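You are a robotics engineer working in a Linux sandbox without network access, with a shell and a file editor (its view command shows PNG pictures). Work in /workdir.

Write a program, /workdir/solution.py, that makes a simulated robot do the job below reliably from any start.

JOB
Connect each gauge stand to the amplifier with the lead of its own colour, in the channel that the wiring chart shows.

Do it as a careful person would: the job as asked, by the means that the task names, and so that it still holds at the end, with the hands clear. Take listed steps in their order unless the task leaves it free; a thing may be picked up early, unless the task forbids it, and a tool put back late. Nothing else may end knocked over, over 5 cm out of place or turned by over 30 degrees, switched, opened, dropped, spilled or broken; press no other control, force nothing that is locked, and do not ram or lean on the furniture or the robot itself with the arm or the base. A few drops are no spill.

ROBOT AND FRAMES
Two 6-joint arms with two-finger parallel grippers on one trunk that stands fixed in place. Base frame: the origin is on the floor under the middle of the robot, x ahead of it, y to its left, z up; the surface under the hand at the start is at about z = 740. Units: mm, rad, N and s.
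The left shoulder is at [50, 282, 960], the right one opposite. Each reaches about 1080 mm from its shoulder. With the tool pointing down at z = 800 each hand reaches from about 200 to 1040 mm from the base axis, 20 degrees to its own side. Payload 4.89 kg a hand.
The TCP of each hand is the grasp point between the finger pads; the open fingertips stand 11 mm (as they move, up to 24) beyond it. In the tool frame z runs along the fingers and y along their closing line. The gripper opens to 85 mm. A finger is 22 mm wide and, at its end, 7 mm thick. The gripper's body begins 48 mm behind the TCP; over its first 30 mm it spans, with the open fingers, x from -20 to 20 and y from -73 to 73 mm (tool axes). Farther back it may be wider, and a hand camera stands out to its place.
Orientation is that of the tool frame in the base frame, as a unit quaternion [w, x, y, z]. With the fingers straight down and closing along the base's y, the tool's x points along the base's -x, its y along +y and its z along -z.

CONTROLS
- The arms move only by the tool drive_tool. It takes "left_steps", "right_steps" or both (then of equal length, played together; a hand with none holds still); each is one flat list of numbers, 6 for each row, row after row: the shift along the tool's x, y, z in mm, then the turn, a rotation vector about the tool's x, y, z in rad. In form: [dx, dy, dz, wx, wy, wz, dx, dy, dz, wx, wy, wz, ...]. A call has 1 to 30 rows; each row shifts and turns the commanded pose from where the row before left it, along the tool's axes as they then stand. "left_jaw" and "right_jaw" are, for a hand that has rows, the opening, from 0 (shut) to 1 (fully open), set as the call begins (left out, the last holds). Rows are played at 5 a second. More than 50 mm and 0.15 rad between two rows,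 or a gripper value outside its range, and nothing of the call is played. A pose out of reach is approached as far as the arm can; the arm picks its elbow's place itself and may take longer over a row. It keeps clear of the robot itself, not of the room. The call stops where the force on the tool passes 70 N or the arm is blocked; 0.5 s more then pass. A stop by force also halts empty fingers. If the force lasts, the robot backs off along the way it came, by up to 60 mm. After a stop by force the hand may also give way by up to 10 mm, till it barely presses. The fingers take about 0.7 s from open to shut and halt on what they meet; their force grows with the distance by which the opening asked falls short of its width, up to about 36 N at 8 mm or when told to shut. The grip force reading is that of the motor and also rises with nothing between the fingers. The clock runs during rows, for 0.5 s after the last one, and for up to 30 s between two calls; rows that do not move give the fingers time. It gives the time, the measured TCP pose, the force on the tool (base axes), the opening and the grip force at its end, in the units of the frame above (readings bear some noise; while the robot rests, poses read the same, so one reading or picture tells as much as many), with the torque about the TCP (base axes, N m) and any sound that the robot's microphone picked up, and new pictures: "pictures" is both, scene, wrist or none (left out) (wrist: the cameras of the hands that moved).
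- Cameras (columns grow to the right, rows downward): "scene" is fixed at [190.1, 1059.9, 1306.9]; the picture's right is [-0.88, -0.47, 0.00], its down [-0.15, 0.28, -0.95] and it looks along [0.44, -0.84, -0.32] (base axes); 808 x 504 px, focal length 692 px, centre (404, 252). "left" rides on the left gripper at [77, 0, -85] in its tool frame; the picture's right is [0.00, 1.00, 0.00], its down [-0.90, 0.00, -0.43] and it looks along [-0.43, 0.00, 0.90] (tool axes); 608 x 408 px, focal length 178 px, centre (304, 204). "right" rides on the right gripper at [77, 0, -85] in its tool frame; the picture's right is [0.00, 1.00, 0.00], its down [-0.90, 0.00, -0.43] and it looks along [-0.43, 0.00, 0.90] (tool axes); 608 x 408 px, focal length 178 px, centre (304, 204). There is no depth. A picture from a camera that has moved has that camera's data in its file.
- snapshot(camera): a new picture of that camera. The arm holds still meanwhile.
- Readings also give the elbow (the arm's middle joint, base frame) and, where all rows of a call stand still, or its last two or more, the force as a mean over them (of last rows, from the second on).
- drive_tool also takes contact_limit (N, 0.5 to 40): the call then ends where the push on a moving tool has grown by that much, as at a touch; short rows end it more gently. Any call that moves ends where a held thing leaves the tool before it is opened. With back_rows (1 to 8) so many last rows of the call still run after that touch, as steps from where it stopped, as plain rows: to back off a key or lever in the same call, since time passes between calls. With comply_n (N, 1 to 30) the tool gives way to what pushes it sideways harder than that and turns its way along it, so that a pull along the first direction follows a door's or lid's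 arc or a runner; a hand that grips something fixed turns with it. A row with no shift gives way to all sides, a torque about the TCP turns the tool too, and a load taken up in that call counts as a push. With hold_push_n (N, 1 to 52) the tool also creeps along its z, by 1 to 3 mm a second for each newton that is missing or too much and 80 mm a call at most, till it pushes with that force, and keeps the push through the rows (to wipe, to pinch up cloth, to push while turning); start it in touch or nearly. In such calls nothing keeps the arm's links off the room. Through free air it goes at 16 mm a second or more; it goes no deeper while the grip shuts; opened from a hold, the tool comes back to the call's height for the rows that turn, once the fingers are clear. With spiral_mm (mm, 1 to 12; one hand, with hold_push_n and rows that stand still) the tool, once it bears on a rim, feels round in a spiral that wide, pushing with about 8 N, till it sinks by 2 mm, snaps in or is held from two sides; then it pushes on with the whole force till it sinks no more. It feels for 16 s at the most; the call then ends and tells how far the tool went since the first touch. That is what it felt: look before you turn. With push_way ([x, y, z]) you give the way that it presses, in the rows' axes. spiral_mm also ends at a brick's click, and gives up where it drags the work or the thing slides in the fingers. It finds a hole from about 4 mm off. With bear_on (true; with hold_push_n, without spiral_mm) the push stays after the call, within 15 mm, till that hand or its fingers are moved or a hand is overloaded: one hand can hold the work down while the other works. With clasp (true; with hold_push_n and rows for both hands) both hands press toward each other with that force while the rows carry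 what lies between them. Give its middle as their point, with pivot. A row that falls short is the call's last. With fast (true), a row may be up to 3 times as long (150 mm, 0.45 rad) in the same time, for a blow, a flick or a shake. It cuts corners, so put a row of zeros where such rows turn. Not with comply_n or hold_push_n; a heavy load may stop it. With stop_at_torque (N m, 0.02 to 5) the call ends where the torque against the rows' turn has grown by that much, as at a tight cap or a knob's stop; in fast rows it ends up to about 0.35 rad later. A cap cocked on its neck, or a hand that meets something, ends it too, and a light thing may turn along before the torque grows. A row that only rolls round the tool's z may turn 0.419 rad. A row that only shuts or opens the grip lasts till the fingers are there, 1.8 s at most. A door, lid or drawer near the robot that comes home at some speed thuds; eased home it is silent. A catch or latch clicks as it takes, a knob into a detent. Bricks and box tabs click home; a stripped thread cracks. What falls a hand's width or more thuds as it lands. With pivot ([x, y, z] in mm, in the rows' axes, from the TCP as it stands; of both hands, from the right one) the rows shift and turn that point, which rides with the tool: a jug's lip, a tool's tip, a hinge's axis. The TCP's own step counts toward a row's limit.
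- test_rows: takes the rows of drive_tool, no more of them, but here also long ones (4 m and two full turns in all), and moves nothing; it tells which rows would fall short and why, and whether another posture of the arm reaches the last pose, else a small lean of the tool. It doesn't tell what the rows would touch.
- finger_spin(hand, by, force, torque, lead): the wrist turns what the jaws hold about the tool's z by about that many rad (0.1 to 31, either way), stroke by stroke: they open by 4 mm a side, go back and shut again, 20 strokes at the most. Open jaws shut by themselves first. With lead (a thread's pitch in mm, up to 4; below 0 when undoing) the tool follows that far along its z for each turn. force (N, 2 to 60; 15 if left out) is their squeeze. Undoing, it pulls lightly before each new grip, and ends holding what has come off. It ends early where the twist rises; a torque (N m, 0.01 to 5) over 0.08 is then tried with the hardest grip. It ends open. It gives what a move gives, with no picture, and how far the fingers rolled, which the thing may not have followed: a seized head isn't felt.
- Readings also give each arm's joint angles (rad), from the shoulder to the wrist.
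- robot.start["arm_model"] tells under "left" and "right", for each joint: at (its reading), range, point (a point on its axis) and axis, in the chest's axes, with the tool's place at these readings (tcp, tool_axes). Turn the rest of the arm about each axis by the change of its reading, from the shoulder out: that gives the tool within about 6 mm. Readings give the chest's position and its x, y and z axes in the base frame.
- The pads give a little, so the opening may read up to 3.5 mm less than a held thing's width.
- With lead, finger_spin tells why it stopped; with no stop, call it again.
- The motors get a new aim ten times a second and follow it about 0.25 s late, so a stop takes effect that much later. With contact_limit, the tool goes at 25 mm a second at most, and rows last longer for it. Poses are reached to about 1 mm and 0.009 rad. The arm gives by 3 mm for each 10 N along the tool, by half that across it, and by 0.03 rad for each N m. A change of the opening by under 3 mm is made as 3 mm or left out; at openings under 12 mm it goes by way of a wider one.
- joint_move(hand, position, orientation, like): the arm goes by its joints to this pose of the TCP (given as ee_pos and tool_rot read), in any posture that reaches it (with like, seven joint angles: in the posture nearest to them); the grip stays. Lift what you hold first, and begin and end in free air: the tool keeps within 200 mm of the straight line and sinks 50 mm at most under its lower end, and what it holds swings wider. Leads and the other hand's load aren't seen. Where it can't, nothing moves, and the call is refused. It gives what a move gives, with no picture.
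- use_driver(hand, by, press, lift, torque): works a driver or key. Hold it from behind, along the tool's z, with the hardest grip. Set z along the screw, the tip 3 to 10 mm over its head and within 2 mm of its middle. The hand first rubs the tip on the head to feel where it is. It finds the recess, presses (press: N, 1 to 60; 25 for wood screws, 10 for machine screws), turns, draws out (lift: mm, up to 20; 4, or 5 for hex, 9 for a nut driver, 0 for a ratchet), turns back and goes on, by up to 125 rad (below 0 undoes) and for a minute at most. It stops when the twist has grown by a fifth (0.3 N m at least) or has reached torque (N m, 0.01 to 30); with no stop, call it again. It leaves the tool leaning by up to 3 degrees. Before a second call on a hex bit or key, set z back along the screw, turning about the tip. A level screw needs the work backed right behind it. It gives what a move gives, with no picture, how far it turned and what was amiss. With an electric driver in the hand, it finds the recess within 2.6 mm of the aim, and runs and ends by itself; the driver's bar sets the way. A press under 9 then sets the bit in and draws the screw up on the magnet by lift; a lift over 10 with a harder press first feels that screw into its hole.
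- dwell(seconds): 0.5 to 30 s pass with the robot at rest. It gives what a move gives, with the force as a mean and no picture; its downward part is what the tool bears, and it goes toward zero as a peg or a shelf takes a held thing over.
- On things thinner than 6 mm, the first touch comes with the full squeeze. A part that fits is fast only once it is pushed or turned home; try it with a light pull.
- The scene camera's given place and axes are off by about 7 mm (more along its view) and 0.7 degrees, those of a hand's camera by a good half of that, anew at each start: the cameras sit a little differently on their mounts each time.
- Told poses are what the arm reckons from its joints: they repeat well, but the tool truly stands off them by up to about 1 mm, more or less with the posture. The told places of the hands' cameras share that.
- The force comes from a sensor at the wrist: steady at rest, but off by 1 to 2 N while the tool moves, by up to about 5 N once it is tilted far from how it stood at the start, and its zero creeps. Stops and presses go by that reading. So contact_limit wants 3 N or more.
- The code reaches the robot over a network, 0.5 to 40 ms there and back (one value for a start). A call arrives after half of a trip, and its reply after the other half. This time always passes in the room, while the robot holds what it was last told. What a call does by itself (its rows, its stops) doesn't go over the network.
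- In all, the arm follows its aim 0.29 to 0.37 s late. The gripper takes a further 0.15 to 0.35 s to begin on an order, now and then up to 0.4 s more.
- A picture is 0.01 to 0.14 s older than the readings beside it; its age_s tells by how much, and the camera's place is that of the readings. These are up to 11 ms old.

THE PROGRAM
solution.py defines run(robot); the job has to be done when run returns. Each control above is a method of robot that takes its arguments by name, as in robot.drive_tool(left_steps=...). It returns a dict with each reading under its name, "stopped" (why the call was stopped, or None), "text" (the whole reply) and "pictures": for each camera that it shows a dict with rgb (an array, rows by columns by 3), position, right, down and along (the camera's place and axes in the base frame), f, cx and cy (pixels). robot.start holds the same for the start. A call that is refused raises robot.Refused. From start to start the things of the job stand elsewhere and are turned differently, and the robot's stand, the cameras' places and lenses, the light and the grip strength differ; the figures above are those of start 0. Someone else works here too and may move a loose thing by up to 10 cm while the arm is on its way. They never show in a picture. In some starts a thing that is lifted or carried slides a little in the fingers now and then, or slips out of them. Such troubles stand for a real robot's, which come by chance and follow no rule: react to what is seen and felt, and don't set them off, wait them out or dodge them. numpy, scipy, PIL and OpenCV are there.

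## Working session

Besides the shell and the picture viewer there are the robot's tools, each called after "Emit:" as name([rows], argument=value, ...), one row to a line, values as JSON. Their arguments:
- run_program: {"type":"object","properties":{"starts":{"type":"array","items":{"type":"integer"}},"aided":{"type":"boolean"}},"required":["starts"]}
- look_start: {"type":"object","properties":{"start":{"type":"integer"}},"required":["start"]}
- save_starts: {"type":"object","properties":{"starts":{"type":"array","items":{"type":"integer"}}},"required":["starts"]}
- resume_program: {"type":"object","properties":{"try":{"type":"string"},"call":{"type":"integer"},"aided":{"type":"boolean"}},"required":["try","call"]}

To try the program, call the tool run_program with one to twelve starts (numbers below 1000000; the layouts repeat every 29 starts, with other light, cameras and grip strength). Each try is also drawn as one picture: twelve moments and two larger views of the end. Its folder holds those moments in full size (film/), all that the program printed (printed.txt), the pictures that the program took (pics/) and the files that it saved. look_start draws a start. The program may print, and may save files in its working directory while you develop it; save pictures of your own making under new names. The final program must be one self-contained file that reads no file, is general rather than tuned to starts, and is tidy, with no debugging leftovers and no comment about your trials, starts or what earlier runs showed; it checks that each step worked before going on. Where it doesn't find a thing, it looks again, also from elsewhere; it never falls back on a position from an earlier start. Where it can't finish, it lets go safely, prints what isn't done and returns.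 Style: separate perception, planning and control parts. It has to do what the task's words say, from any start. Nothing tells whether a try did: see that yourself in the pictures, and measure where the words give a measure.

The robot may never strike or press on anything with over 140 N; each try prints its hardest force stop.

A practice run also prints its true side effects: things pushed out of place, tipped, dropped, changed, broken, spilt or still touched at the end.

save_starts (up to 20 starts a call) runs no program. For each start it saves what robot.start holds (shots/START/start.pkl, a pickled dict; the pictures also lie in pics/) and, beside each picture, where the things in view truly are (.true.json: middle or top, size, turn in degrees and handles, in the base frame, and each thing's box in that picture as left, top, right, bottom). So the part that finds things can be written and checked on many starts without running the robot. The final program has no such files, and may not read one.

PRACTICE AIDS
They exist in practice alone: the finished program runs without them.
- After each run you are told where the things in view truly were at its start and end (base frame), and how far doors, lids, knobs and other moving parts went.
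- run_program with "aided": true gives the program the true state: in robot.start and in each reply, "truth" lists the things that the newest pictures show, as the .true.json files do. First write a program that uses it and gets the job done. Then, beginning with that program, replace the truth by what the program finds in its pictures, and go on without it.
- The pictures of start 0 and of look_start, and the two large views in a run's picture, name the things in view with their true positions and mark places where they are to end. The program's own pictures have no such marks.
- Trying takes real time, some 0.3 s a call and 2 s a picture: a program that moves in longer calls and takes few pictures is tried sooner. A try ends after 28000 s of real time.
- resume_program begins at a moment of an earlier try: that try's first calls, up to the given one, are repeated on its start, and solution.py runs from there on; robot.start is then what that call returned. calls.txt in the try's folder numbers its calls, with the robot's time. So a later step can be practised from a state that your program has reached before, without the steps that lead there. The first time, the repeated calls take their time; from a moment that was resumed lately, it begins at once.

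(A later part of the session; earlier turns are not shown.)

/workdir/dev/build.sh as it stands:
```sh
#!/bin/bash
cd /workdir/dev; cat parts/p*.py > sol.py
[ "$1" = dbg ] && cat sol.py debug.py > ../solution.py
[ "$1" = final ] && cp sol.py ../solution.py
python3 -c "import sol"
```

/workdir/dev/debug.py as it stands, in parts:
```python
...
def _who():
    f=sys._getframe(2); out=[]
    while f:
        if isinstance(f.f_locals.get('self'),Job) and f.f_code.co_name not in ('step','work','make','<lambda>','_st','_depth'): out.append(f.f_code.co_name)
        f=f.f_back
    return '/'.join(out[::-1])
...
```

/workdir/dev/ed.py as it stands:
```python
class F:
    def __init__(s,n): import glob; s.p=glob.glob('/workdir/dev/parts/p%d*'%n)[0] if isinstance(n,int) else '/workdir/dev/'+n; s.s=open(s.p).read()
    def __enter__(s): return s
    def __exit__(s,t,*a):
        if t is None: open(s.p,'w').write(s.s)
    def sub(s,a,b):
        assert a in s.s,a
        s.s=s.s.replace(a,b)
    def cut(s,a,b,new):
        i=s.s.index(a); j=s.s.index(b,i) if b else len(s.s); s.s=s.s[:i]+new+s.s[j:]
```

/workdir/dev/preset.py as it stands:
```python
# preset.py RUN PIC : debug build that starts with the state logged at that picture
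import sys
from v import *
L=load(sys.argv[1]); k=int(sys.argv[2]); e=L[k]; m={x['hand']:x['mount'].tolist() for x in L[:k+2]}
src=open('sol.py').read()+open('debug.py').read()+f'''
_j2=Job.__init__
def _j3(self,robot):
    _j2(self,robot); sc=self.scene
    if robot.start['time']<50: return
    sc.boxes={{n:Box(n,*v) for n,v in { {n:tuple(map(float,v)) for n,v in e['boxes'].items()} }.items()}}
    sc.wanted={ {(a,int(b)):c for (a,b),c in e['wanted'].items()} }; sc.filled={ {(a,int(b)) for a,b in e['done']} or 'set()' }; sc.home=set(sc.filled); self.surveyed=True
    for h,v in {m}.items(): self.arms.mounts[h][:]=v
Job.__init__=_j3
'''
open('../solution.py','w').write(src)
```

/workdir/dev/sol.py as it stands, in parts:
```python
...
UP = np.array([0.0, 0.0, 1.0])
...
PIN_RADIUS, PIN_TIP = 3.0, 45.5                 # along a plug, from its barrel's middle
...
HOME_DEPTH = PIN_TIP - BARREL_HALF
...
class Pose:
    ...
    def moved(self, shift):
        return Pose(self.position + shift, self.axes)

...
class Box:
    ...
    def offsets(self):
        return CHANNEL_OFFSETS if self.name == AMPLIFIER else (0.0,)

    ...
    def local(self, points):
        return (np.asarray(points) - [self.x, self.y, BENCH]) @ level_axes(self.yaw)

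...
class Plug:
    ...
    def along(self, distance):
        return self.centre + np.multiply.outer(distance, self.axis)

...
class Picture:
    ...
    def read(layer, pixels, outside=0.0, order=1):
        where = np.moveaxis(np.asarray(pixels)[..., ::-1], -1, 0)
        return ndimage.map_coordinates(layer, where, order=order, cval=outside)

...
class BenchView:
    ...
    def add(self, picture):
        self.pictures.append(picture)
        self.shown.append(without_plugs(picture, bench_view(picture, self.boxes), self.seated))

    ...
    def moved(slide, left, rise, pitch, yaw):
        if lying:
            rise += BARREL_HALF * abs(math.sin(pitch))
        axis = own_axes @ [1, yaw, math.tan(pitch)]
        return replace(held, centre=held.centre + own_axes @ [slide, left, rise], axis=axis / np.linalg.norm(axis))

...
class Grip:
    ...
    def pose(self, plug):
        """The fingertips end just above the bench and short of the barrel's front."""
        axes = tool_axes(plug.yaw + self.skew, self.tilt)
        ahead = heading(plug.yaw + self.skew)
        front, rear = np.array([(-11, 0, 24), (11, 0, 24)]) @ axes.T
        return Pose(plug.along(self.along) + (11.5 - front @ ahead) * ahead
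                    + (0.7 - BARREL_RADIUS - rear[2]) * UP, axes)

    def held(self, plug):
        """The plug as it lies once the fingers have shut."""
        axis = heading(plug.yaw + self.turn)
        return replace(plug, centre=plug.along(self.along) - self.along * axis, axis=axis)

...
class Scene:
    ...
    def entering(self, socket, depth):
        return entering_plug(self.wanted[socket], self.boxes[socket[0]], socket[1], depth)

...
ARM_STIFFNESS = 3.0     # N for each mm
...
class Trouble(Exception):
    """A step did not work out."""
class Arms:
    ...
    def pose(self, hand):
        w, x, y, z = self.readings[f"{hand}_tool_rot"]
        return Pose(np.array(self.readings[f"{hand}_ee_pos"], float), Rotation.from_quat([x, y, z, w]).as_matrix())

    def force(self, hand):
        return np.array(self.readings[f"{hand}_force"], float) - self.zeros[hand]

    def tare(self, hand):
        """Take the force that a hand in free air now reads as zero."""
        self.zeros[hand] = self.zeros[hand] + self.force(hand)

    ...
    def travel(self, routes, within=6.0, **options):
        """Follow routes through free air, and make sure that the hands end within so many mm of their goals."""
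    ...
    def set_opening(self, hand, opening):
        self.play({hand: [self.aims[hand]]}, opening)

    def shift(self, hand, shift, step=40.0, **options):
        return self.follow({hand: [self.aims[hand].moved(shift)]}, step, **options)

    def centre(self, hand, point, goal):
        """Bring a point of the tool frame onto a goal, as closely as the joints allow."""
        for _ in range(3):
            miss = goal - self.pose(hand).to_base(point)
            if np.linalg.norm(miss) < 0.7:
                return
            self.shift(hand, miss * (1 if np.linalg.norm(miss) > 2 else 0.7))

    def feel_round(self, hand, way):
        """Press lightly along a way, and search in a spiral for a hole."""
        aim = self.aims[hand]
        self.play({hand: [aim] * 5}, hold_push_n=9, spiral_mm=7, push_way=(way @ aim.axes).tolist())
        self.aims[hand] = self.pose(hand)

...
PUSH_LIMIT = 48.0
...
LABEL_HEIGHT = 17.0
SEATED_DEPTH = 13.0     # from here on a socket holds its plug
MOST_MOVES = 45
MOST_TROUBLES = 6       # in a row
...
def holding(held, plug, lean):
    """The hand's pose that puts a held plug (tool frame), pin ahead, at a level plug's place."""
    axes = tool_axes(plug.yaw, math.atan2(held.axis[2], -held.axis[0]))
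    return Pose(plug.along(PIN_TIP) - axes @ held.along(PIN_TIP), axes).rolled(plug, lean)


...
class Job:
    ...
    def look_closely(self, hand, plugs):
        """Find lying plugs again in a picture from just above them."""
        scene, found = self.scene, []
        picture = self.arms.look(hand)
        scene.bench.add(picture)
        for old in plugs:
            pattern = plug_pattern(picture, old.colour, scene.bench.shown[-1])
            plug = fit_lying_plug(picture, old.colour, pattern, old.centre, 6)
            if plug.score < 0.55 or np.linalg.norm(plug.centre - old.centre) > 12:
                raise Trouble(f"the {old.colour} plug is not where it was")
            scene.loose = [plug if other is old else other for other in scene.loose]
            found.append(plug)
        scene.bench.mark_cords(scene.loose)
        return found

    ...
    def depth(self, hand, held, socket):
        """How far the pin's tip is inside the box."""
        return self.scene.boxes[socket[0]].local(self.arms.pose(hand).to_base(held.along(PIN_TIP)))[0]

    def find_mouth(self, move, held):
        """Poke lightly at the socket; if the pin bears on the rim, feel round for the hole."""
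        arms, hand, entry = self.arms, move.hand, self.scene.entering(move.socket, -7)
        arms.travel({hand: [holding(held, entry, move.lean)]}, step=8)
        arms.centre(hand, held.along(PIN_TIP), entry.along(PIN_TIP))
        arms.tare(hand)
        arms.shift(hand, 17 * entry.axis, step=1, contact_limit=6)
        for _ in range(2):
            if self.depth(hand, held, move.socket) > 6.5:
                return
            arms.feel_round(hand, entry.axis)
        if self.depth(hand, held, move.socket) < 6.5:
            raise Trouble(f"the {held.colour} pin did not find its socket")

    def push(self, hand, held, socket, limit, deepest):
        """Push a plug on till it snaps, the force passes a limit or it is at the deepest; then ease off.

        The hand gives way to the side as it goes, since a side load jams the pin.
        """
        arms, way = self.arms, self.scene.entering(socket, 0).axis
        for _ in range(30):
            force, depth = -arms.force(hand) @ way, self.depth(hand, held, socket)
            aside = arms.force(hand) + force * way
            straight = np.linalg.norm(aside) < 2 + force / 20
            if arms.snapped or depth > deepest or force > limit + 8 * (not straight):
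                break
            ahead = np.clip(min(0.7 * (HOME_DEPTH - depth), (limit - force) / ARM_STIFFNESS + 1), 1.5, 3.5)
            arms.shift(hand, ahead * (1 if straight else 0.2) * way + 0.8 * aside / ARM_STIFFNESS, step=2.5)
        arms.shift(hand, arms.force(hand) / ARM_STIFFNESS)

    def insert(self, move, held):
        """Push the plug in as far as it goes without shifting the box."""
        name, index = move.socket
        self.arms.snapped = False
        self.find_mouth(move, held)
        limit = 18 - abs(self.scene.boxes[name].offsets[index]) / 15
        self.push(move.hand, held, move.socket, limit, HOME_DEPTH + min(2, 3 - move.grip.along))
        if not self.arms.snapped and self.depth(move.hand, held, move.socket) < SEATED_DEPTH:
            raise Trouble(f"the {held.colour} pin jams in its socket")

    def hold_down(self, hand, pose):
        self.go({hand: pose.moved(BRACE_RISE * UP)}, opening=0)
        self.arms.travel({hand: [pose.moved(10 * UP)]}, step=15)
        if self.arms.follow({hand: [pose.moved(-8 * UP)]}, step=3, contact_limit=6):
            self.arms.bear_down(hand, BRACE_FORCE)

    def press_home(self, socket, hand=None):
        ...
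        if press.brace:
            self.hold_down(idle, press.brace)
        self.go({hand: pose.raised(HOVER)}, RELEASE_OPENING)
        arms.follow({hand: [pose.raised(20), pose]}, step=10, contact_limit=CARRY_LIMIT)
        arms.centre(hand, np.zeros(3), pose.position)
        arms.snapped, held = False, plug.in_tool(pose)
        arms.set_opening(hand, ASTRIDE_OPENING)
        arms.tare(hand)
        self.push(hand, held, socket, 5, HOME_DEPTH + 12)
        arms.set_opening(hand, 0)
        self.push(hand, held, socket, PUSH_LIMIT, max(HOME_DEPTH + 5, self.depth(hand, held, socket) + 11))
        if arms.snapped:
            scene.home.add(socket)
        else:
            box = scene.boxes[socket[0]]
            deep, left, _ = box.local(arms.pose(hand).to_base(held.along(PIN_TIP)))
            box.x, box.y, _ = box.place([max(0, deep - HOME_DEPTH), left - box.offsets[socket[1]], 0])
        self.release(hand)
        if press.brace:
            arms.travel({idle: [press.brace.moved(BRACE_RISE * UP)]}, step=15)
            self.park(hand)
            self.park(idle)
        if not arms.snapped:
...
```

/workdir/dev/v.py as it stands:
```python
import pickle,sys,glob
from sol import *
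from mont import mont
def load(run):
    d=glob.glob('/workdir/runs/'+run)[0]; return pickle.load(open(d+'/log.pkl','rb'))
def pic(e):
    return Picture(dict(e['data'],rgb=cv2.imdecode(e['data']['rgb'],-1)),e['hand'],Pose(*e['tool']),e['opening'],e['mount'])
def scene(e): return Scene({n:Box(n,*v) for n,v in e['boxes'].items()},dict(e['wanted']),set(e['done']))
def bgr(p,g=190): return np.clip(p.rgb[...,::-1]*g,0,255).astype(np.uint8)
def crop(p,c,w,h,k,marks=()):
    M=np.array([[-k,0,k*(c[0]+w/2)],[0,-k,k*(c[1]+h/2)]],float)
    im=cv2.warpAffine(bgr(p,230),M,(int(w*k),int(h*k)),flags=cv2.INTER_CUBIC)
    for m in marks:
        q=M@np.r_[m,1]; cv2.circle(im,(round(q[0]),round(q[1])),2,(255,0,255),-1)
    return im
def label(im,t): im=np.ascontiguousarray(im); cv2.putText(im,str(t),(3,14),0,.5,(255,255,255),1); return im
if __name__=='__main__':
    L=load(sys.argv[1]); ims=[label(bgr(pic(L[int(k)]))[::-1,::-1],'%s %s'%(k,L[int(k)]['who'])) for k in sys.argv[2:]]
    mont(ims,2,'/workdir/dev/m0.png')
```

```bash
cd /workdir/dev; cp -r parts parts_v22; cat > e10.py <<'E'
from ed import F
with F(7) as f:
    f.sub('''SEATED_DEPTH = 13.0     # from here on a socket holds its plug
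''','''MOUTH_DEPTH = 6.5       # from here on a pin is past the socket's rim
SEATED_DEPTH = 13.0     # from here on a socket holds its plug
POKE_RISES = (0.4, 2.2, -1.5, 4.0, 5.8, 0.8)    # a held pin's height is less sure than its side
''')
    f.cut('    def find_mouth(','    def push(','''    def poke(self, move, held, rise):
        """Touch lightly at the socket, so much above its middle; gives whether the pin went in."""
        arms, hand, entry = self.arms, move.hand, self.scene.entering(move.socket, -7)
        if self.depth(hand, held, move.socket) > -4:
            arms.shift(hand, -7 * entry.axis, step=3)
        arms.travel({hand: [holding(held, entry, move.lean).moved(rise * UP)]}, step=8)
        arms.centre(hand, held.along(PIN_TIP), entry.along(PIN_TIP) + rise * UP)
        arms.tare(hand)
        arms.shift(hand, 17 * entry.axis, step=1, contact_limit=6)
        return self.depth(hand, held, move.socket) > MOUTH_DEPTH

    def find_mouth(self, move, held):
        """Poke for the hole at several heights; failing that, feel round for it."""
        if any(self.poke(move, held, rise) for rise in POKE_RISES):
            return
        self.arms.feel_round(move.hand, self.scene.entering(move.socket, 0).axis)
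        if self.depth(move.hand, held, move.socket) < MOUTH_DEPTH:
            raise Trouble(f"the {held.colour} pin did not find its socket")

''')
    f.sub('''        The hand gives way to the side as it goes, since a side load jams the pin.
        """
        arms, way = self.arms, self.scene.entering(socket, 0).axis
        for _ in range(30):''','''        The hand gives way to the side as it goes, since a side load jams the pin. Gives the last force.
        """
        arms, way = self.arms, self.scene.entering(socket, 0).axis
        for _ in range(30):''')
    f.sub('''        arms.shift(hand, arms.force(hand) / ARM_STIFFNESS)

''','''        arms.shift(hand, arms.force(hand) / ARM_STIFFNESS)
        return force

''')
    f.cut('        name, index = move.socket\n        self.arms.snapped','    def hold_down','''        arms, hand, (name, index) = self.arms, move.hand, move.socket
        box, arms.snapped = self.scene.boxes[name], False
        self.find_mouth(move, held)
        start = box.local(arms.pose(hand).position)
        self.push(hand, held, move.socket, 18 - abs(box.offsets[index]) / 15, HOME_DEPTH + min(2, 3 - move.grip.along))
        if arms.snapped:
            return
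        if np.linalg.norm((box.local(arms.pose(hand).position) - start)[1:]) > 6:
            raise Trouble(f"the {held.colour} plug swings in the fingers instead of going in")
        if self.depth(hand, held, move.socket) < SEATED_DEPTH:
            raise Trouble(f"the {held.colour} pin jams in its socket")

''')
    f.sub('''        self.push(hand, held, socket, 5, HOME_DEPTH + 12)
        arms.set_opening(hand, 0)
        self.push(hand, held, socket, PUSH_LIMIT, max(HOME_DEPTH + 5, self.depth(hand, held, socket) + 11))
        if arms.snapped:
            scene.home.add(socket)
        else:
''','''        met = self.push(hand, held, socket, 5, HOME_DEPTH + 12) > 3
        if met and not arms.snapped:
            arms.set_opening(hand, 0)
            self.push(hand, held, socket, PUSH_LIMIT, max(HOME_DEPTH + 5, self.depth(hand, held, socket) + 11))
        if arms.snapped:
            scene.home.add(socket)
        elif not met:
            scene.filled.discard(socket)
        else:
''')
    f.sub('np.linalg.norm(plug.centre - old.centre) > 12:\n                raise','np.linalg.norm(plug.centre - old.centre) > 18:\n                raise')
with F(6) as f:
    f.sub('spiral_mm=7','spiral_mm=5')
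E
python3 e10.py; ./build.sh dbg; grep -c . sol.py
cat > t28.py <<'E'
# first-contact depth and force in press_home
import glob,re,numpy as np
out=[]
for f in sorted(glob.glob('/workdir/runs/01[78]_*/notes.txt')+glob.glob('/workdir/runs/022_*/notes.txt')):
    L=open(f).read().split('\n'); cur=[]; d=None
    for l in L:
        if l.startswith('      d'): d=float(l.strip()[1:])
        if 'press_home/push' in l and ' w0.0' not in l and float(re.search(r' w([\d.]+)',l)[1])>8.9: cur.append((d,-float(re.search(r'F\[([^,]*)',l)[1]),'snap' in l))
        elif l.startswith('   #') and cur:
            out.append((cur[-1][0],max(c[1] for c in cur),any(c[2] for c in cur),len(cur),f[14:26])); cur=[]
A=np.array([o[:4] for o in out],float); print(len(A),np.percentile(A[:,0],[0,1,10,50,90,99,100]),np.percentile(A[:,1],[0,1,10,50,90,100]),A[:,2].sum(),A[:,3].max())
print([o for o in out if o[0]>29 or o[1]<4])
E
python3 t28.py
```

```text
1775
108 [12.2   12.521 18.27  19.7   24.63  39.624 40.3  ] [ 0.1    0.307  1.94   7.     8.93  33.   ] 1.0 19.0
[(29.2, 7.7, False, 12, '017_start119'), (12.8, 0.1, False, 3, '017_start129'), (12.5, 1.0, False, 3, '017_start130'), (33.3, 33.0, False, 9, '017_start131'), (12.2, 0.5, False, 1, '017_start142'), (18.2, 1.2, False, 1, '017_start142'), (15.3, 0.3, False, 4, '018_start125'), (19.5, 1.6, False, 1, '018_start125'), (15.0, 0.4, False, 4, '018_start125'), (18.6, 1.8, False, 1, '018_start125'), (31.7, 16.7, True, 7, '018_start142'), (17.4, 3.2, False, 5, '018_start152'), (16.9, 0.8, False, 5, '022_start197'), (19.8, 2.0, False, 1, '022_start197'), (40.3, 1.0, False, 18, '022_start197'), (40.1, 6.8, False, 19, '022_start197'), (20.2, 1.3, False, 1, '022_start198')]
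```

```bash
cd /workdir/dev; python3 preset.py 022_start197 43; sed -n '260,264p' /workdir/runs/022_start197/calls.txt | cut -c1-160
```

```text
260 512.1 s drive_tool
261 513.2 s drive_tool
262 516.4 s drive_tool
263 516.4 s snapshot
264 516.5 s snapshot
```

Emit:
resume_program(try="022_start197", call=262)

```text
start 197: the program ran to its end; ended at 846 s after 156 calls; force stops 0; side effects: none; picture: runs/023_start197/film.png
truly, at the start (base frame, mm): red lead middle [702.0, -167.0, 743.0]; red plug middle [673.0, -14.0, 747.0], turned 9.0 degrees; red plug middle [715.0, -12.0, 747.0], turned 9.0 degrees; blue lead middle [786.0, 269.0, 743.0]; blue plug middle [749.0, 119.0, 747.0], turned -8.0 degrees; blue plug middle [790.0, 112.0, 747.0], turned 169.0 degrees; yellow lead middle [718.0, 370.0, 743.0]; yellow plug middle [685.0, 218.0, 747.0], turned 169.0 degrees; yellow plug middle [727.0, 214.0, 747.0], turned -1.0 degrees; green lead middle [772.0, -146.0, 743.0]; green plug middle [751.0, 8.0, 747.0], turned 6.0 degrees; green plug middle [793.0, 8.0, 747.0], turned 177.0 degrees; gauge stand middle [873.0, 410.0, 834.0], turned -81.0 degrees; gauge stand middle [879.0, -78.0, 834.0], turned -100.0 degrees; gauge stand middle [886.0, 268.0, 834.0], turned -98.0 degrees; gauge stand middle [983.0, -207.0, 834.0], turned -117.0 degrees
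truly, at the end (base frame, mm): red lead middle [699.0, 251.0, 764.0]; red plug middle [816.0, 120.0, 785.0], turned 89.0 degrees; red plug middle [810.0, 400.0, 785.0], turned 95.0 degrees; blue lead middle [705.0, 152.0, 762.0]; blue plug middle [823.0, 276.0, 785.0], turned 99.0 degrees; blue plug middle [819.0, 20.0, 785.0], turned -90.0 degrees; yellow lead middle [690.0, 56.0, 762.0]; yellow plug middle [814.0, 170.0, 785.0], turned -171.0 degrees; yellow plug middle [816.0, -67.0, 785.0], turned -106.0 degrees; green lead middle [746.0, -68.0, 759.0]; green plug middle [817.0, 70.0, 785.0], turned -5.0 degrees; green plug middle [926.0, -178.0, 785.0], turned 62.0 degrees; gauge stand middle [873.0, 410.0, 834.0], turned -81.0 degrees
All four stands are connected.
```

```bash
cd /workdir/dev; python3 s.py '023_*'; grep -A14 "see_held" /workdir/runs/023_start197/notes.txt | sed -n '7,32p' | cut -c1-150
```

```text
== 023_start197
#3 p1 y(801,500,45)->y1 L t13 a7 F18/d21.0 press F7/d20.4 SNAP F14/d29.0
#66 p6 r(709,-376,101)->a2 R F17/d20.9 pressB F6/d20.4 SNAP F21/d30.0
#125 p11 r(790,-258,-61)->r1 L t28 held(-0,6°) SNAP F12/d29.4
socket_offset [0.0s] [0.0, 0.1]
      d-23.8
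   #16 t567.2 rt907 insert/find_mouth/<genexpr>/poke L[775.4, -58.5, 805.4] F[-0.2, 0.0, 0.2] w14.0 e1.3/0.010  
   #17 t568.3 rt909 insert/find_mouth/<genexpr>/poke L[775.1, -58.5, 804.3] F[-0.1, 0.0, 0.2] w14.0 e1.6/0.010  
   #18 t569.4 rt910 insert/find_mouth/<genexpr>/poke L[774.4, -59.1, 804.1] F[-0.2, 0.0, 0.2] w14.0 e1.3/0.010  
   #19 t572.5 rt917 insert/find_mouth/<genexpr>/poke L[782.4, -60.4, 803.9] F[-0.8, -0.2, 0.2] w14.0 e0.7/0.006  stopped in row 13 (left hand): the fo
      d1.1
      d1.1
   #20 t574.0 rt920 insert/find_mouth/<genexpr>/poke L[775.6, -59.4, 803.6] F[0.6, 0.1, 0.1] w14.0 e0.4/0.008  
   #21 t575.1 rt923 insert/find_mouth/<genexpr>/poke L[775.3, -58.5, 806.7] F[0.5, 0.0, -0.2] w14.0 e0.9/0.006  
   #22 t576.2 rt924 insert/find_mouth/<genexpr>/poke L[774.2, -59.3, 806.7] F[0.6, 0.2, 0.1] w14.0 e0.9/0.006  
   #23 t577.2 rt926 insert/find_mouth/<genexpr>/poke L[774.0, -59.2, 805.5] F[0.6, 0.5, 0.1] w14.0 e0.4/0.006  
   #24 t578.3 rt928 insert/find_mouth/<genexpr>/poke L[774.2, -58.3, 806.1] F[0.2, 0.0, 0.0] w14.0 e0.5/0.006  
   #25 t581.7 rt938 insert/find_mouth/<genexpr>/poke L[784.2, -60.8, 806.5] F[-0.5, -0.5, 0.6] w14.0 e0.8/0.004  stopped in row 14 (left hand): the fo
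--
see_held [0.0s] [-0.0, -0.2, 0.1, -0.3]
way_out [0.0s] 0
   #75 t682.2 rt1130 line_up/carry_to/carry R[746.0, 117.2, 798.5] F[0.0, 1.0, 0.2] w14.0 e1.7/0.006  
   #76 t683.3 rt1132 line_up/carry_to/carry R[746.0, 117.2, 798.7] F[0.1, 1.3, 0.4] w14.0 e1.9/0.006  
   #77 t684.4 rt1135 line_up/carry_to/carry R[744.7, 117.3, 797.0] F[0.2, 1.1, 0.2] w14.0 e0.7/0.006  
   #78 pic9 right line_up
see_held [0.0s] [0.1, -0.3, 0.5, 0.4]
socket_offset [0.0s] [0.0, 0.4]
      d-25.3
   #79 t686.0 rt1141 insert/find_mouth/<genexpr>/poke R[763.1, 118.0, 804.2] F[0.1, 1.0, -0.1] w14.0 e0.4/0.010  
   #80 t690.5 rt1156 insert/find_mouth/<genexpr>/poke R[779.7, 118.7, 804.6] F[0.0, -1.9, -0.3] w14.0 e0.5/0.005  
```

```bash
cd /workdir/dev; sed -n '14,62p' /workdir/runs/023_start197/notes.txt | cut -c1-130
```

```text
   #10 t531.7 rt807 pick L[802.2, 501.0, 767.4] F[0.1, 0.4, 0.6] w29.2 e0.9/0.006  
   #11 t533.0 rt809 pick L[802.2, 501.0, 767.4] F[0.3, 0.4, 0.7] w14.0 e0.9/0.006  
   #12 pic3 left pick
see_held [0.0s] [0.8, 0.1, 0.2, 0.5]
way_out [0.0s] 0
   #13 t564.7 rt901 line_up/carry_to/carry L[757.1, -56.7, 802.1] F[-0.1, 0.3, 0.4] w14.0 e1.5/0.007  
   #14 t565.6 rt903 line_up/carry_to/carry L[757.1, -56.7, 802.1] F[-0.1, 0.0, 0.6] w14.0 e1.5/0.007  
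   #15 pic4 left line_up
see_held [0.0s] [0.1, -0.6, 1.1, 2.4]
socket_offset [0.0s] [0.0, 0.1]
      d-23.8
   #16 t567.2 rt907 insert/find_mouth/<genexpr>/poke L[775.4, -58.5, 805.4] F[-0.2, 0.0, 0.2] w14.0 e1.3/0.010  
   #17 t568.3 rt909 insert/find_mouth/<genexpr>/poke L[775.1, -58.5, 804.3] F[-0.1, 0.0, 0.2] w14.0 e1.6/0.010  
   #18 t569.4 rt910 insert/find_mouth/<genexpr>/poke L[774.4, -59.1, 804.1] F[-0.2, 0.0, 0.2] w14.0 e1.3/0.010  
   #19 t572.5 rt917 insert/find_mouth/<genexpr>/poke L[782.4, -60.4, 803.9] F[-0.8, -0.2, 0.2] w14.0 e0.7/0.006  stopped in row 13
      d1.1
      d1.1
   #20 t574.0 rt920 insert/find_mouth/<genexpr>/poke L[775.6, -59.4, 803.6] F[0.6, 0.1, 0.1] w14.0 e0.4/0.008  
   #21 t575.1 rt923 insert/find_mouth/<genexpr>/poke L[775.3, -58.5, 806.7] F[0.5, 0.0, -0.2] w14.0 e0.9/0.006  
   #22 t576.2 rt924 insert/find_mouth/<genexpr>/poke L[774.2, -59.3, 806.7] F[0.6, 0.2, 0.1] w14.0 e0.9/0.006  
   #23 t577.2 rt926 insert/find_mouth/<genexpr>/poke L[774.0, -59.2, 805.5] F[0.6, 0.5, 0.1] w14.0 e0.4/0.006  
   #24 t578.3 rt928 insert/find_mouth/<genexpr>/poke L[774.2, -58.3, 806.1] F[0.2, 0.0, 0.0] w14.0 e0.5/0.006  
   #25 t581.7 rt938 insert/find_mouth/<genexpr>/poke L[784.2, -60.8, 806.5] F[-0.5, -0.5, 0.6] w14.0 e0.8/0.004  stopped in row 14
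      d2.9
      d2.9
   #26 t583.2 rt942 insert/find_mouth/<genexpr>/poke L[777.6, -58.3, 805.8] F[0.4, -0.1, 0.4] w14.0 e0.9/0.004  
   #27 t584.3 rt945 insert/find_mouth/<genexpr>/poke L[774.5, -58.7, 802.8] F[-0.3, 0.0, 0.2] w14.0 e0.3/0.004  
   #28 t587.4 rt953 insert/find_mouth/<genexpr>/poke L[782.4, -60.1, 802.2] F[-0.9, 0.7, 0.0] w14.0 e0.4/0.003  stopped in row 13 
      d1.0
      d1.0
   #29 t589.0 rt957 insert/find_mouth/<genexpr>/poke L[775.3, -58.8, 802.1] F[0.5, 0.1, 0.0] w14.0 e0.5/0.004  
   #30 t590.0 rt959 insert/find_mouth/<genexpr>/poke L[775.2, -58.2, 807.5] F[0.4, -0.1, -0.5] w14.0 e1.1/0.004  
   #31 t591.1 rt961 insert/find_mouth/<genexpr>/poke L[774.0, -59.1, 807.7] F[0.4, 0.4, -0.5] w14.0 e0.7/0.004  
   #32 t595.6 rt973 insert/find_mouth/<genexpr>/poke L[789.9, -62.3, 807.0] F[-1.8, -2.7, -0.3] w14.0 e1.7/0.005  
      d8.7
      d8.7
   #33 t596.7 rt975 insert/push L[791.2, -62.6, 807.1] F[-1.0, -1.5, 0.2] w14.0 e1.3/0.006  
      d10.1
   #34 t598.0 rt978 insert/push L[793.2, -63.1, 807.0] F[-5.4, 0.2, 1.0] w14.0 e2.3/0.001  
      d12.1
   #35 t599.3 rt981 insert/push L[796.2, -63.9, 806.8] F[-6.1, 0.4, -1.0] w14.0 e2.9/0.003  
      d15.1
   #36 t600.5 rt983 insert/push L[799.3, -64.3, 807.0] F[-7.0, 0.5, -0.6] w14.0 e3.0/0.003  
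      d18.2
   #37 t601.8 rt986 insert/push L[800.7, -64.8, 807.0] F[-12.9, 4.0, 0.7] w14.0 e4.8/0.010  
      d19.6
   #38 t603.1 rt989 insert/push L[802.2, -65.0, 807.1] F[-17.8, 4.4, 2.0] w14.0 e5.7/0.015  
      d21.0
   #39 t604.2 rt991 insert/push L[801.9, -64.7, 807.0] F[0.9, -2.8, -2.0] w14.0 e2.1/0.003  
```

```bash
cd /workdir/dev; sed -i "s/'<lambda>','_st'/'<lambda>','<genexpr>','poke','_st'/" debug.py; ./build.sh dbg
```

```text
(no output)
```

Emit:
run_program(starts=[290,292,293,295,297,298,299,300,301,302,303,304])

```text
start 290: the program ran to its end; ended at 698 s after 340 calls; force stops 0; side effects: none; picture: runs/024_start290/film.png
truly, at the start (base frame, mm): red lead middle [670.0, -226.0, 743.0]; red plug middle [657.0, -70.0, 747.0], turned 3.0 degrees; red plug middle [699.0, -72.0, 747.0], turned 3.0 degrees; blue lead middle [808.0, 224.0, 743.0]; blue plug middle [760.0, 82.0, 747.0], turned -19.0 degrees; blue plug middle [798.0, 67.0, 747.0], turned 157.0 degrees; yellow lead middle [706.0, 235.0, 743.0]; yellow plug middle [660.0, 86.0, 747.0], turned 164.0 degrees; yellow plug middle [702.0, 80.0, 747.0], turned -5.0 degrees; green lead middle [751.0, -245.0, 743.0]; green plug middle [735.0, -90.0, 747.0], turned 5.0 degrees; green plug middle [777.0, -92.0, 747.0], turned 175.0 degrees; gauge stand middle [907.0, 361.0, 834.0], turned -93.0 degrees; gauge stand middle [889.0, 234.0, 834.0], turned -94.0 degrees
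truly, at the end (base frame, mm): red lead middle [741.0, 226.0, 760.0]; red plug middle [864.0, 82.0, 785.0], turned -51.0 degrees; red plug middle [844.0, 365.0, 785.0], turned 93.0 degrees; blue lead middle [763.0, 155.0, 762.0]; blue plug middle [844.0, -16.0, 785.0], turned -101.0 degrees; blue plug middle [826.0, 237.0, 785.0], turned -93.0 degrees; yellow lead middle [752.0, 25.0, 763.0]; yellow plug middle [877.0, 131.0, 785.0], turned -103.0 degrees; yellow plug middle [864.0, -121.0, 785.0], turned 72.0 degrees; green lead middle [750.0, -102.0, 760.0]; green plug middle [854.0, 33.0, 785.0], turned -91.0 degrees; green plug middle [900.0, -258.0, 785.0], turned 72.0 degrees
All four stands are connected.

start 292: the program ran to its end; ended at 743 s after 339 calls; force stops 0; side effects: none; picture: runs/024_start292/film.png
truly, at the start (base frame, mm): red lead middle [632.0, -291.0, 743.0]; red plug middle [624.0, -135.0, 747.0], turned 1.0 degrees; red plug middle [666.0, -139.0, 747.0], turned 1.0 degrees; blue lead middle [775.0, 100.0, 743.0]; blue plug middle [706.0, -40.0, 747.0], turned -13.0 degrees; blue plug middle [745.0, -53.0, 747.0], turned 159.0 degrees; yellow lead middle [727.0, 211.0, 743.0]; yellow plug middle [633.0, 86.0, 747.0], turned 144.0 degrees; yellow plug middle [670.0, 66.0, 747.0], turned -25.0 degrees; green lead middle [730.0, -374.0, 743.0]; green plug middle [702.0, -220.0, 747.0], turned 9.0 degrees; green plug middle [744.0, -219.0, 747.0], turned 180.0 degrees; gauge stand middle [873.0, 77.0, 834.0], turned -80.0 degrees; gauge amplifier middle [841.0, -98.0, 776.0], turned -91.0 degrees; gauge stand middle [879.0, -281.0, 834.0], turned -82.0 degrees; gauge stand middle [855.0, -406.0, 834.0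], turned -79.0 degrees
truly, at the end (base frame, mm): red lead middle [694.0, 71.0, 764.0]; red plug middle [777.0, -72.0, 785.0], turned -47.0 degrees; red plug middle [835.0, 210.0, 785.0], turned 106.0 degrees; blue lead middle [655.0, -48.0, 758.0]; blue plug middle [776.0, -172.0, 785.0], turned 130.0 degrees; blue plug middle [811.0, 67.0, 785.0], turned -104.0 degrees; yellow lead middle [682.0, -165.0, 765.0]; yellow plug middle [778.0, -22.0, 785.0], turned 173.0 degrees; yellow plug middle [817.0, -289.0, 785.0], turned 107.0 degrees; green lead middle [661.0, -270.0, 761.0]; green plug middle [777.0, -122.0, 785.0], turned -27.0 degrees; green plug middle [792.0, -418.0, 785.0], turned 85.0 degrees; gauge stand middle [855.0, -406.0, 834.0], turned -79.0 degrees
Trying again: the red lead caught on something.
All four stands are connected.

start 293: the program ran to its end; ended at 920 s after 421 calls; force stops 0; side effects: none; picture: runs/024_start293/film.png
truly, at the start (base frame, mm): red lead middle [636.0, -227.0, 740.0]; red plug middle [663.0, -74.0, 747.0], turned -19.0 degrees; red plug middle [703.0, -87.0, 747.0], turned -19.0 degrees; blue lead middle [785.0, 186.0, 743.0]; blue plug middle [774.0, 30.0, 747.0], turned 10.0 degrees; blue plug middle [815.0, 33.0, 747.0], turned -178.0 degrees; yellow lead middle [664.0, 246.0, 743.0]; yellow plug middle [667.0, 90.0, 747.0], turned -178.0 degrees; yellow plug middle [708.0, 97.0, 747.0], turned 13.0 degrees; green lead middle [799.0, -271.0, 743.0]; green plug middle [774.0, -121.0, 747.0], turned 12.0 degrees; green plug middle [816.0, -114.0, 747.0], turned -172.0 degrees
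truly, at the end (base frame, mm): red lead middle [748.0, 112.0, 765.0]; red plug middle [866.0, -13.0, 785.0], turned 78.0 degrees; red plug middle [864.0, 257.0, 785.0], turned 108.0 degrees; blue lead middle [718.0, -5.0, 760.0]; blue plug middle [860.0, -113.0, 785.0], turned 108.0 degrees; blue plug middle [856.0, 125.0, 785.0], turned -135.0 degrees; yellow lead middle [734.0, -73.0, 765.0]; yellow plug middle [870.0, 36.0, 785.0], turned 100.0 degrees; yellow plug middle [835.0, -216.0, 785.0], turned 80.0 degrees; green lead middle [723.0, -171.0, 771.0]; green plug middle [863.0, -63.0, 785.0], turned -95.0 degrees; green plug middle [835.0, -328.0, 785.0], turned -122.0 degrees
All four stands are connected.

start 295: the program ran to its end; ended at 923 s after 407 calls; force stops 0; side effects: none; picture: runs/024_start295/film.png
truly, at the start (base frame, mm): red lead middle [593.0, -121.0, 742.0]; red plug middle [610.0, 34.0, 747.0], turned -14.0 degrees; red plug middle [651.0, 23.0, 747.0], turned -14.0 degrees; blue lead middle [696.0, 368.0, 743.0]; blue plug middle [755.0, 223.0, 747.0], turned 35.0 degrees; blue plug middle [791.0, 244.0, 747.0], turned -152.0 degrees; yellow lead middle [666.0, 271.0, 743.0]; yellow plug middle [684.0, 117.0, 747.0], turned -173.0 degrees; yellow plug middle [725.0, 127.0, 747.0], turned 18.0 degrees; green lead middle [766.0, -266.0, 743.0]; green plug middle [734.0, -114.0, 747.0], turned 11.0 degrees; green plug middle [776.0, -111.0, 747.0], turned -179.0 degrees; gauge stand middle [883.0, -256.0, 834.0], turned -105.0 degrees; gauge stand middle [899.0, -118.0, 834.0], turned -94.0 degrees; gauge stand middle [851.0, 377.0, 834.0], turned -71.0 degrees
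truly, at the end (base frame, mm): red lead middle [668.0, 207.0, 764.0]; red plug middle [773.0, 75.0, 785.0], turned -88.0 degrees; red plug middle [791.0, 357.0, 785.0], turned 108.0 degrees; blue lead middle [672.0, 115.0, 760.0]; blue plug middle [773.0, -25.0, 785.0], turned -93.0 degrees; blue plug middle [840.0, 220.0, 785.0], turned -107.0 degrees; yellow lead middle [682.0, -6.0, 765.0]; yellow plug middle [772.0, 125.0, 785.0], turned -95.0 degrees; yellow plug middle [835.0, -114.0, 785.0], turned -98.0 degrees; green lead middle [663.0, -108.0, 758.0]; green plug middle [772.0, 25.0, 785.0], turned -50.0 degrees; green plug middle [821.0, -239.0, 785.0], turned 64.0 degrees; gauge stand middle [851.0, 377.0, 834.0], turned -71.0 degrees
All four stands are connected.

start 297: the program ran to its end; ended at 814 s after 407 calls; force stops 0; side effects: none; picture: runs/024_start297/film.png
truly, at the start (base frame, mm): red lead middle [679.0, -354.0, 743.0]; red plug middle [665.0, -198.0, 747.0], turned 175.0 degrees; red plug middle [702.0, -201.0, 747.0], turned 25.0 degrees; blue lead middle [764.0, 74.0, 743.0]; blue plug middle [744.0, -80.0, 747.0], turned 6.0 degrees; blue plug middle [786.0, -80.0, 747.0], turned 178.0 degrees; yellow lead middle [665.0, 156.0, 743.0]; yellow plug middle [665.0, 1.0, 747.0], turned -179.0 degrees; yellow plug middle [707.0, 6.0, 747.0], turned 12.0 degrees; green lead middle [762.0, -332.0, 743.0]; green plug middle [767.0, -178.0, 747.0], turned -4.0 degrees; green plug middle [808.0, -181.0, 747.0], turned 160.0 degrees
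truly, at the end (base frame, mm): red lead middle [735.0, 59.0, 762.0]; red plug middle [831.0, -83.0, 785.0], turned -80.0 degrees; red plug middle [854.0, 201.0, 785.0], turned 83.0 degrees; blue lead middle [714.0, -58.0, 760.0]; blue plug middle [835.0, -183.0, 785.0], turned -170.0 degrees; blue plug middle [868.0, 60.0, 785.0], turned -87.0 degrees; yellow lead middle [723.0, -162.0, 764.0]; yellow plug middle [829.0, -34.0, 785.0], turned -146.0 degrees; yellow plug middle [862.0, -281.0, 785.0], turned -102.0 degrees; green lead middle [713.0, -271.0, 759.0]; green plug middle [834.0, -134.0, 785.0], turned -84.0 degrees; green plug middle [862.0, -399.0, 785.0], turned -91.0 degrees
All four stands are connected.

start 298: the program ran to its end; ended at 928 s after 433 calls; force stops 0; side effects: none; picture: runs/024_start298/film.png
truly, at the start (base frame, mm): red lead middle [621.0, -274.0, 743.0]; red plug middle [601.0, -120.0, 747.0], turned 5.0 degrees; red plug middle [643.0, -120.0, 747.0], turned 6.0 degrees; blue lead middle [648.0, 186.0, 743.0]; blue plug middle [711.0, 44.0, 747.0], turned 39.0 degrees; blue plug middle [747.0, 66.0, 747.0], turned -150.0 degrees; yellow lead middle [744.0, 67.0, 745.0]; yellow plug middle [707.0, -81.0, 747.0], turned 170.0 degrees; yellow plug middle [749.0, -86.0, 747.0], turned 161.0 degrees; green lead middle [679.0, -376.0, 743.0]; green plug middle [684.0, -220.0, 747.0], turned -3.0 degrees; green plug middle [725.0, -227.0, 747.0], turned 168.0 degrees; gauge stand middle [822.0, 196.0, 834.0], turned -100.0 degrees; gauge stand middle [832.0, -409.0, 834.0], turned -99.0 degrees; gauge stand middle [816.0, -296.0, 834.0], turned -99.0 degrees; gauge stand middle [877.0, 77.0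, 834.0], turned -87.0 degrees
truly, at the end (base frame, mm): red lead middle [670.0, 61.0, 765.0]; red plug middle [798.0, -75.0, 785.0], turned 38.0 degrees; red plug middle [759.0, 207.0, 785.0], turned 81.0 degrees; blue lead middle [672.0, -53.0, 760.0]; blue plug middle [806.0, -175.0, 785.0], turned -89.0 degrees; blue plug middle [813.0, 74.0, 785.0], turned 117.0 degrees; yellow lead middle [666.0, -143.0, 764.0]; yellow plug middle [795.0, -26.0, 785.0], turned -88.0 degrees; yellow plug middle [753.0, -286.0, 785.0], turned 83.0 degrees; green lead middle [651.0, -250.0, 760.0]; green plug middle [801.0, -126.0, 785.0], turned -85.0 degrees; green plug middle [770.0, -399.0, 785.0], turned -97.0 degrees; gauge stand middle [832.0, -409.0, 834.0], turned -99.0 degrees; gauge stand middle [816.0, -296.0, 834.0], turned -99.0 degrees
All four stands are connected.

start 299: the program ran to its end; ended at 940 s after 421 calls; force stops 0; side effects: none; picture: runs/024_start299/film.png
truly, at the start (base frame, mm): red lead middle [647.0, -166.0, 743.0]; red plug middle [650.0, -10.0, 747.0], turned -7.0 degrees; red plug middle [692.0, -16.0, 747.0], turned -3.0 degrees; blue lead middle [779.0, 229.0, 743.0]; blue plug middle [750.0, 79.0, 747.0], turned -7.0 degrees; blue plug middle [791.0, 72.0, 747.0], turned 170.0 degrees; yellow lead middle [627.0, 340.0, 734.0]; yellow plug middle [657.0, 189.0, 747.0], turned -159.0 degrees; yellow plug middle [696.0, 203.0, 747.0], turned -160.0 degrees; green lead middle [781.0, -237.0, 743.0]; green plug middle [749.0, -88.0, 747.0], turned 14.0 degrees; green plug middle [791.0, -80.0, 747.0], turned -170.0 degrees; gauge stand middle [877.0, 351.0, 834.0], turned -97.0 degrees; gauge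 stand middle [885.0, 238.0, 834.0], turned -78.0 degrees
truly, at the end (base frame, mm): red lead middle [706.0, 197.0, 765.0]; red plug middle [845.0, 77.0, 785.0], turned -86.0 degrees; red plug middle [815.0, 359.0, 785.0], turned 83.0 degrees; blue lead middle [721.0, 94.0, 769.0]; blue plug middle [847.0, -23.0, 785.0], turned -87.0 degrees; blue plug middle [824.0, 225.0, 785.0], turned -80.0 degrees; yellow lead middle [706.0, 17.0, 772.0]; yellow plug middle [825.0, -137.0, 785.0], turned -97.0 degrees; yellow plug middle [843.0, 127.0, 785.0], turned 84.0 degrees; green lead middle [747.0, -135.0, 763.0]; green plug middle [847.0, 27.0, 785.0], turned -89.0 degrees; green plug middle [816.0, -265.0, 785.0], turned 95.0 degrees; gauge stand middle [877.0, 351.0, 834.0], turned -97.0 degrees
All four stands are connected.

start 300: the program ran to its end; ended at 766 s after 356 calls; force stops 0; side effects: none; picture: runs/024_start300/film.png
truly, at the start (base frame, mm): red lead middle [570.0, -343.0, 731.0]; red plug middle [604.0, -193.0, 747.0], turned -23.0 degrees; red plug middle [643.0, -209.0, 747.0], turned -23.0 degrees; blue lead middle [734.0, 115.0, 743.0]; blue plug middle [703.0, -34.0, 747.0], turned -9.0 degrees; blue plug middle [743.0, -42.0, 747.0], turned 168.0 degrees; yellow lead middle [642.0, 138.0, 743.0]; yellow plug middle [607.0, -13.0, 747.0], turned 168.0 degrees; yellow plug middle [649.0, -18.0, 747.0], turned -1.0 degrees; green lead middle [725.0, -390.0, 743.0]; green plug middle [713.0, -235.0, 747.0], turned 3.0 degrees; green plug middle [755.0, -238.0, 747.0], turned 174.0 degrees; gauge stand middle [852.0, -275.0, 834.0], turned -93.0 degrees; gauge stand middle [830.0, 61.0, 834.0], turned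 -91.0 degrees; gauge stand middle [835.0, 210.0, 834.0], turned -86.0 degrees; gauge amplifier middle [844.0, -105.0, 776.0], turned -91.0 degrees
truly, at the end (base frame, mm): red lead middle [656.0, 62.0, 767.0]; red plug middle [781.0, -79.0, 785.0], turned -93.0 degrees; red plug middle [771.0, 205.0, 785.0], turned 97.0 degrees; blue lead middle [634.0, -66.0, 757.0]; blue plug middle [778.0, -179.0, 785.0], turned -108.0 degrees; blue plug middle [766.0, 61.0, 785.0], turned -127.0 degrees; yellow lead middle [663.0, -149.0, 764.0]; yellow plug middle [782.0, -29.0, 785.0], turned 136.0 degrees; yellow plug middle [788.0, -272.0, 785.0], turned 89.0 degrees; green lead middle [703.0, -271.0, 759.0]; green plug middle [779.0, -129.0, 785.0], turned 83.0 degrees; green plug middle [887.0, -372.0, 785.0], turned 86.0 degrees; gauge stand middle [852.0, -275.0, 834.0], turned -93.0 degrees
All four stands are connected.

start 301: the program ran to its end; ended at 880 s after 430 calls; force stops 0; side effects: none; picture: runs/024_start301/film.png
truly, at the start (base frame, mm): red lead middle [693.0, -264.0, 743.0]; red plug middle [657.0, -113.0, 747.0], turned 11.0 degrees; red plug middle [698.0, -108.0, 747.0], turned 12.0 degrees; blue lead middle [761.0, 164.0, 743.0]; blue plug middle [749.0, 8.0, 747.0], turned 9.0 degrees; blue plug middle [790.0, 11.0, 747.0], turned -179.0 degrees; yellow lead middle [685.0, 242.0, 743.0]; yellow plug middle [668.0, 88.0, 747.0], turned 175.0 degrees; yellow plug middle [711.0, 89.0, 747.0], turned 6.0 degrees; green lead middle [761.0, -268.0, 743.0]; green plug middle [735.0, -114.0, 747.0], turned 8.0 degrees; green plug middle [777.0, -113.0, 747.0], turned 179.0 degrees; gauge stand middle [933.0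, -218.0, 834.0], turned -94.0 degrees; gauge stand middle [977.0, -344.0, 834.0], turned -122.0 degrees; gauge amplifier middle [889.0, -35.0, 776.0], turned -95.0 degrees
truly, at the end (base frame, mm): red lead middle [742.0, 135.0, 773.0]; red plug middle [828.0, -5.0, 785.0], turned -86.0 degrees; red plug middle [894.0, 251.0, 785.0], turned 105.0 degrees; blue lead middle [674.0, 30.0, 764.0]; blue plug middle [820.0, -104.0, 785.0], turned -94.0 degrees; blue plug middle [803.0, 140.0, 785.0], turned -93.0 degrees; yellow lead middle [731.0, -85.0, 772.0]; yellow plug middle [833.0, 45.0, 785.0], turned 124.0 degrees; yellow plug middle [869.0, -213.0, 785.0], turned 86.0 degrees; green lead middle [748.0, -186.0, 761.0]; green plug middle [824.0, -55.0, 785.0], turned -82.0 degrees; green plug middle [923.0, -310.0, 785.0], turned 58.0 degrees
All four stands are connected.

start 302: the program ran to its end; ended at 885 s after 423 calls; force stops 0; side effects: none; picture: runs/024_start302/film.png
truly, at the start (base frame, mm): red lead middle [742.0, -208.0, 746.0]; red plug middle [665.0, -75.0, 747.0], turned 25.0 degrees; red plug middle [704.0, -59.0, 747.0], turned 26.0 degrees; blue lead middle [790.0, 237.0, 743.0]; blue plug middle [760.0, 85.0, 747.0], turned -2.0 degrees; blue plug middle [801.0, 81.0, 747.0], turned 173.0 degrees; yellow lead middle [721.0, 258.0, 743.0]; yellow plug middle [681.0, 107.0, 747.0], turned 166.0 degrees; yellow plug middle [722.0, 102.0, 747.0], turned -3.0 degrees; green lead middle [740.0, -352.0, 743.0]; green plug middle [769.0, -200.0, 747.0], turned -14.0 degrees; green plug middle [809.0, -213.0, 747.0], turned 159.0 degrees; gauge stand middle [910.0, -378.0, 834.0], turned -100.0 degrees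; gauge stand middle [932.0, -247.0, 834.0], turned -98.0 degrees
truly, at the end (base frame, mm): red lead middle [705.0, 117.0, 772.0]; red plug middle [823.0, -25.0, 785.0], turned 81.0 degrees; red plug middle [815.0, 268.0, 785.0], turned 89.0 degrees; blue lead middle [717.0, 26.0, 758.0]; blue plug middle [822.0, -125.0, 785.0], turned 108.0 degrees; blue plug middle [872.0, 138.0, 785.0], turned -109.0 degrees; yellow lead middle [727.0, -111.0, 765.0]; yellow plug middle [822.0, 25.0, 785.0], turned -159.0 degrees; yellow plug middle [868.0, -238.0, 785.0], turned 84.0 degrees; green lead middle [707.0, -216.0, 759.0]; green plug middle [822.0, -75.0, 785.0], turned -71.0 degrees; green plug middle [848.0, -367.0, 785.0], turned -85.0 degrees
All four stands are connected.

start 303: the program ran to its end; ended at 721 s after 327 calls; force stops 0; side effects: none; picture: runs/024_start303/film.png
truly, at the start (base frame, mm): red lead middle [655.0, -173.0, 743.0]; red plug middle [611.0, -22.0, 747.0], turned -171.0 degrees; red plug middle [652.0, -20.0, 747.0], turned -170.0 degrees; blue lead middle [697.0, 178.0, 743.0]; blue plug middle [699.0, 22.0, 747.0], turned 14.0 degrees; blue plug middle [740.0, 28.0, 747.0], turned -174.0 degrees; yellow lead middle [615.0, 237.0, 743.0]; yellow plug middle [607.0, 81.0, 747.0], turned 178.0 degrees; yellow plug middle [649.0, 85.0, 747.0], turned 9.0 degrees; green lead middle [654.0, -263.0, 744.0]; green plug middle [695.0, -111.0, 747.0], turned -39.0 degrees; green plug middle [735.0, -133.0, 747.0], turned 164.0 degrees; gauge stand middle [838.0, -175.0, 834.0], turned -97.0 degrees; gauge stand middle [893.0, -325.0, 834.0], turned -108.0 degrees; gauge amplifier middle [861.0,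 10.0, 776.0], turned -82.0 degrees; gauge stand middle [850.0, 300.0, 834.0], turned -102.0 degrees
truly, at the end (base frame, mm): red lead middle [666.0, 168.0, 769.0]; red plug middle [794.0, 27.0, 785.0], turned -80.0 degrees; red plug middle [787.0, 313.0, 785.0], turned 80.0 degrees; blue lead middle [657.0, 40.0, 759.0]; blue plug middle [809.0, -72.0, 785.0], turned 170.0 degrees; blue plug middle [774.0, 181.0, 785.0], turned -98.0 degrees; yellow lead middle [658.0, -42.0, 763.0]; yellow plug middle [788.0, 76.0, 785.0], turned 139.0 degrees; yellow plug middle [775.0, -168.0, 785.0], turned 91.0 degrees; green lead middle [684.0, -164.0, 759.0]; green plug middle [801.0, -23.0, 785.0], turned -76.0 degrees; green plug middle [832.0, -305.0, 785.0], turned -97.0 degrees; gauge stand middle [850.0, 300.0, 834.0], turned -102.0 degrees
Trying again: something lies under the fingers.
All four stands are connected.

start 304: the program ran to its end; ended at 954 s after 453 calls; force stops 0; side effects: none; picture: runs/024_start304/film.png
truly, at the start (base frame, mm): red lead middle [586.0, -274.0, 741.0]; red plug middle [610.0, -120.0, 747.0], turned -18.0 degrees; red plug middle [650.0, -133.0, 747.0], turned -18.0 degrees; blue lead middle [729.0, 192.0, 743.0]; blue plug middle [699.0, 39.0, 747.0], turned 2.0 degrees; blue plug middle [741.0, 36.0, 747.0], turned 174.0 degrees; yellow lead middle [646.0, 225.0, 743.0]; yellow plug middle [606.0, 75.0, 747.0], turned 166.0 degrees; yellow plug middle [648.0, 70.0, 747.0], turned -3.0 degrees; green lead middle [722.0, -296.0, 743.0]; green plug middle [701.0, -142.0, 747.0], turned 6.0 degrees; green plug middle [743.0, -142.0, 747.0], turned 177.0 degrees; gauge stand middle [842.0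, -368.0, 834.0], turned -90.0 degrees; gauge stand middle [852.0, -250.0, 834.0], turned -107.0 degrees; gauge stand middle [827.0, 135.0, 834.0], turned -99.0 degrees
truly, at the end (base frame, mm): red lead middle [711.0, 112.0, 766.0]; red plug middle [772.0, -24.0, 785.0], turned -81.0 degrees; red plug middle [881.0, 241.0, 785.0], turned -77.0 degrees; blue lead middle [649.0, 2.0, 759.0]; blue plug middle [785.0, -123.0, 785.0], turned -84.0 degrees; blue plug middle [764.0, 145.0, 785.0], turned -106.0 degrees; yellow lead middle [657.0, -103.0, 764.0]; yellow plug middle [766.0, 26.0, 785.0], turned 119.0 degrees; yellow plug middle [790.0, -231.0, 785.0], turned 127.0 degrees; green lead middle [650.0, -227.0, 769.0]; green plug middle [778.0, -74.0, 785.0], turned -85.0 degrees; green plug middle [777.0, -367.0, 785.0], turned -44.0 degrees; gauge stand middle [842.0, -368.0, 834.0], turned -90.0 degrees
All four stands are connected.
```

```bash
cd /workdir/dev; python3 s.py '024_*' | grep -E '==|\[#|!|THUD|BUG|\?' | cut -c1-220; grep -h wiring_from /workdir/runs/024_*/notes.txt | sort | cut -c19- | uniq -c
```

```text
== 024_start290
== 024_start292
#291 p57 r(743,-460,-62)->r1 R s-180 RELAYr(652,-420,-62) back50 [#301 red lead caught on something]
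== 024_start293
== 024_start295
== 024_start297
== 024_start298
 ? ?
#27 p17 sweep R r(622,-129,90) ? ?
== 024_start299
== 024_start300
#283 p54 r(640,-564,89)->a2 R ! ! SNAP F15/d30.9
== 024_start301
== 024_start302
== 024_start303
#48 p19 g(744,-69,45)->g1 R [#54 something lies under fingers]
== 024_start304
      3  ({'red': 1, 'yellow': 0, 'green': 2, 'blue': 3}, 1)
      9  ({'red': 1, 'yellow': 0, 'green': 2, 'blue': 3}, 2)
```

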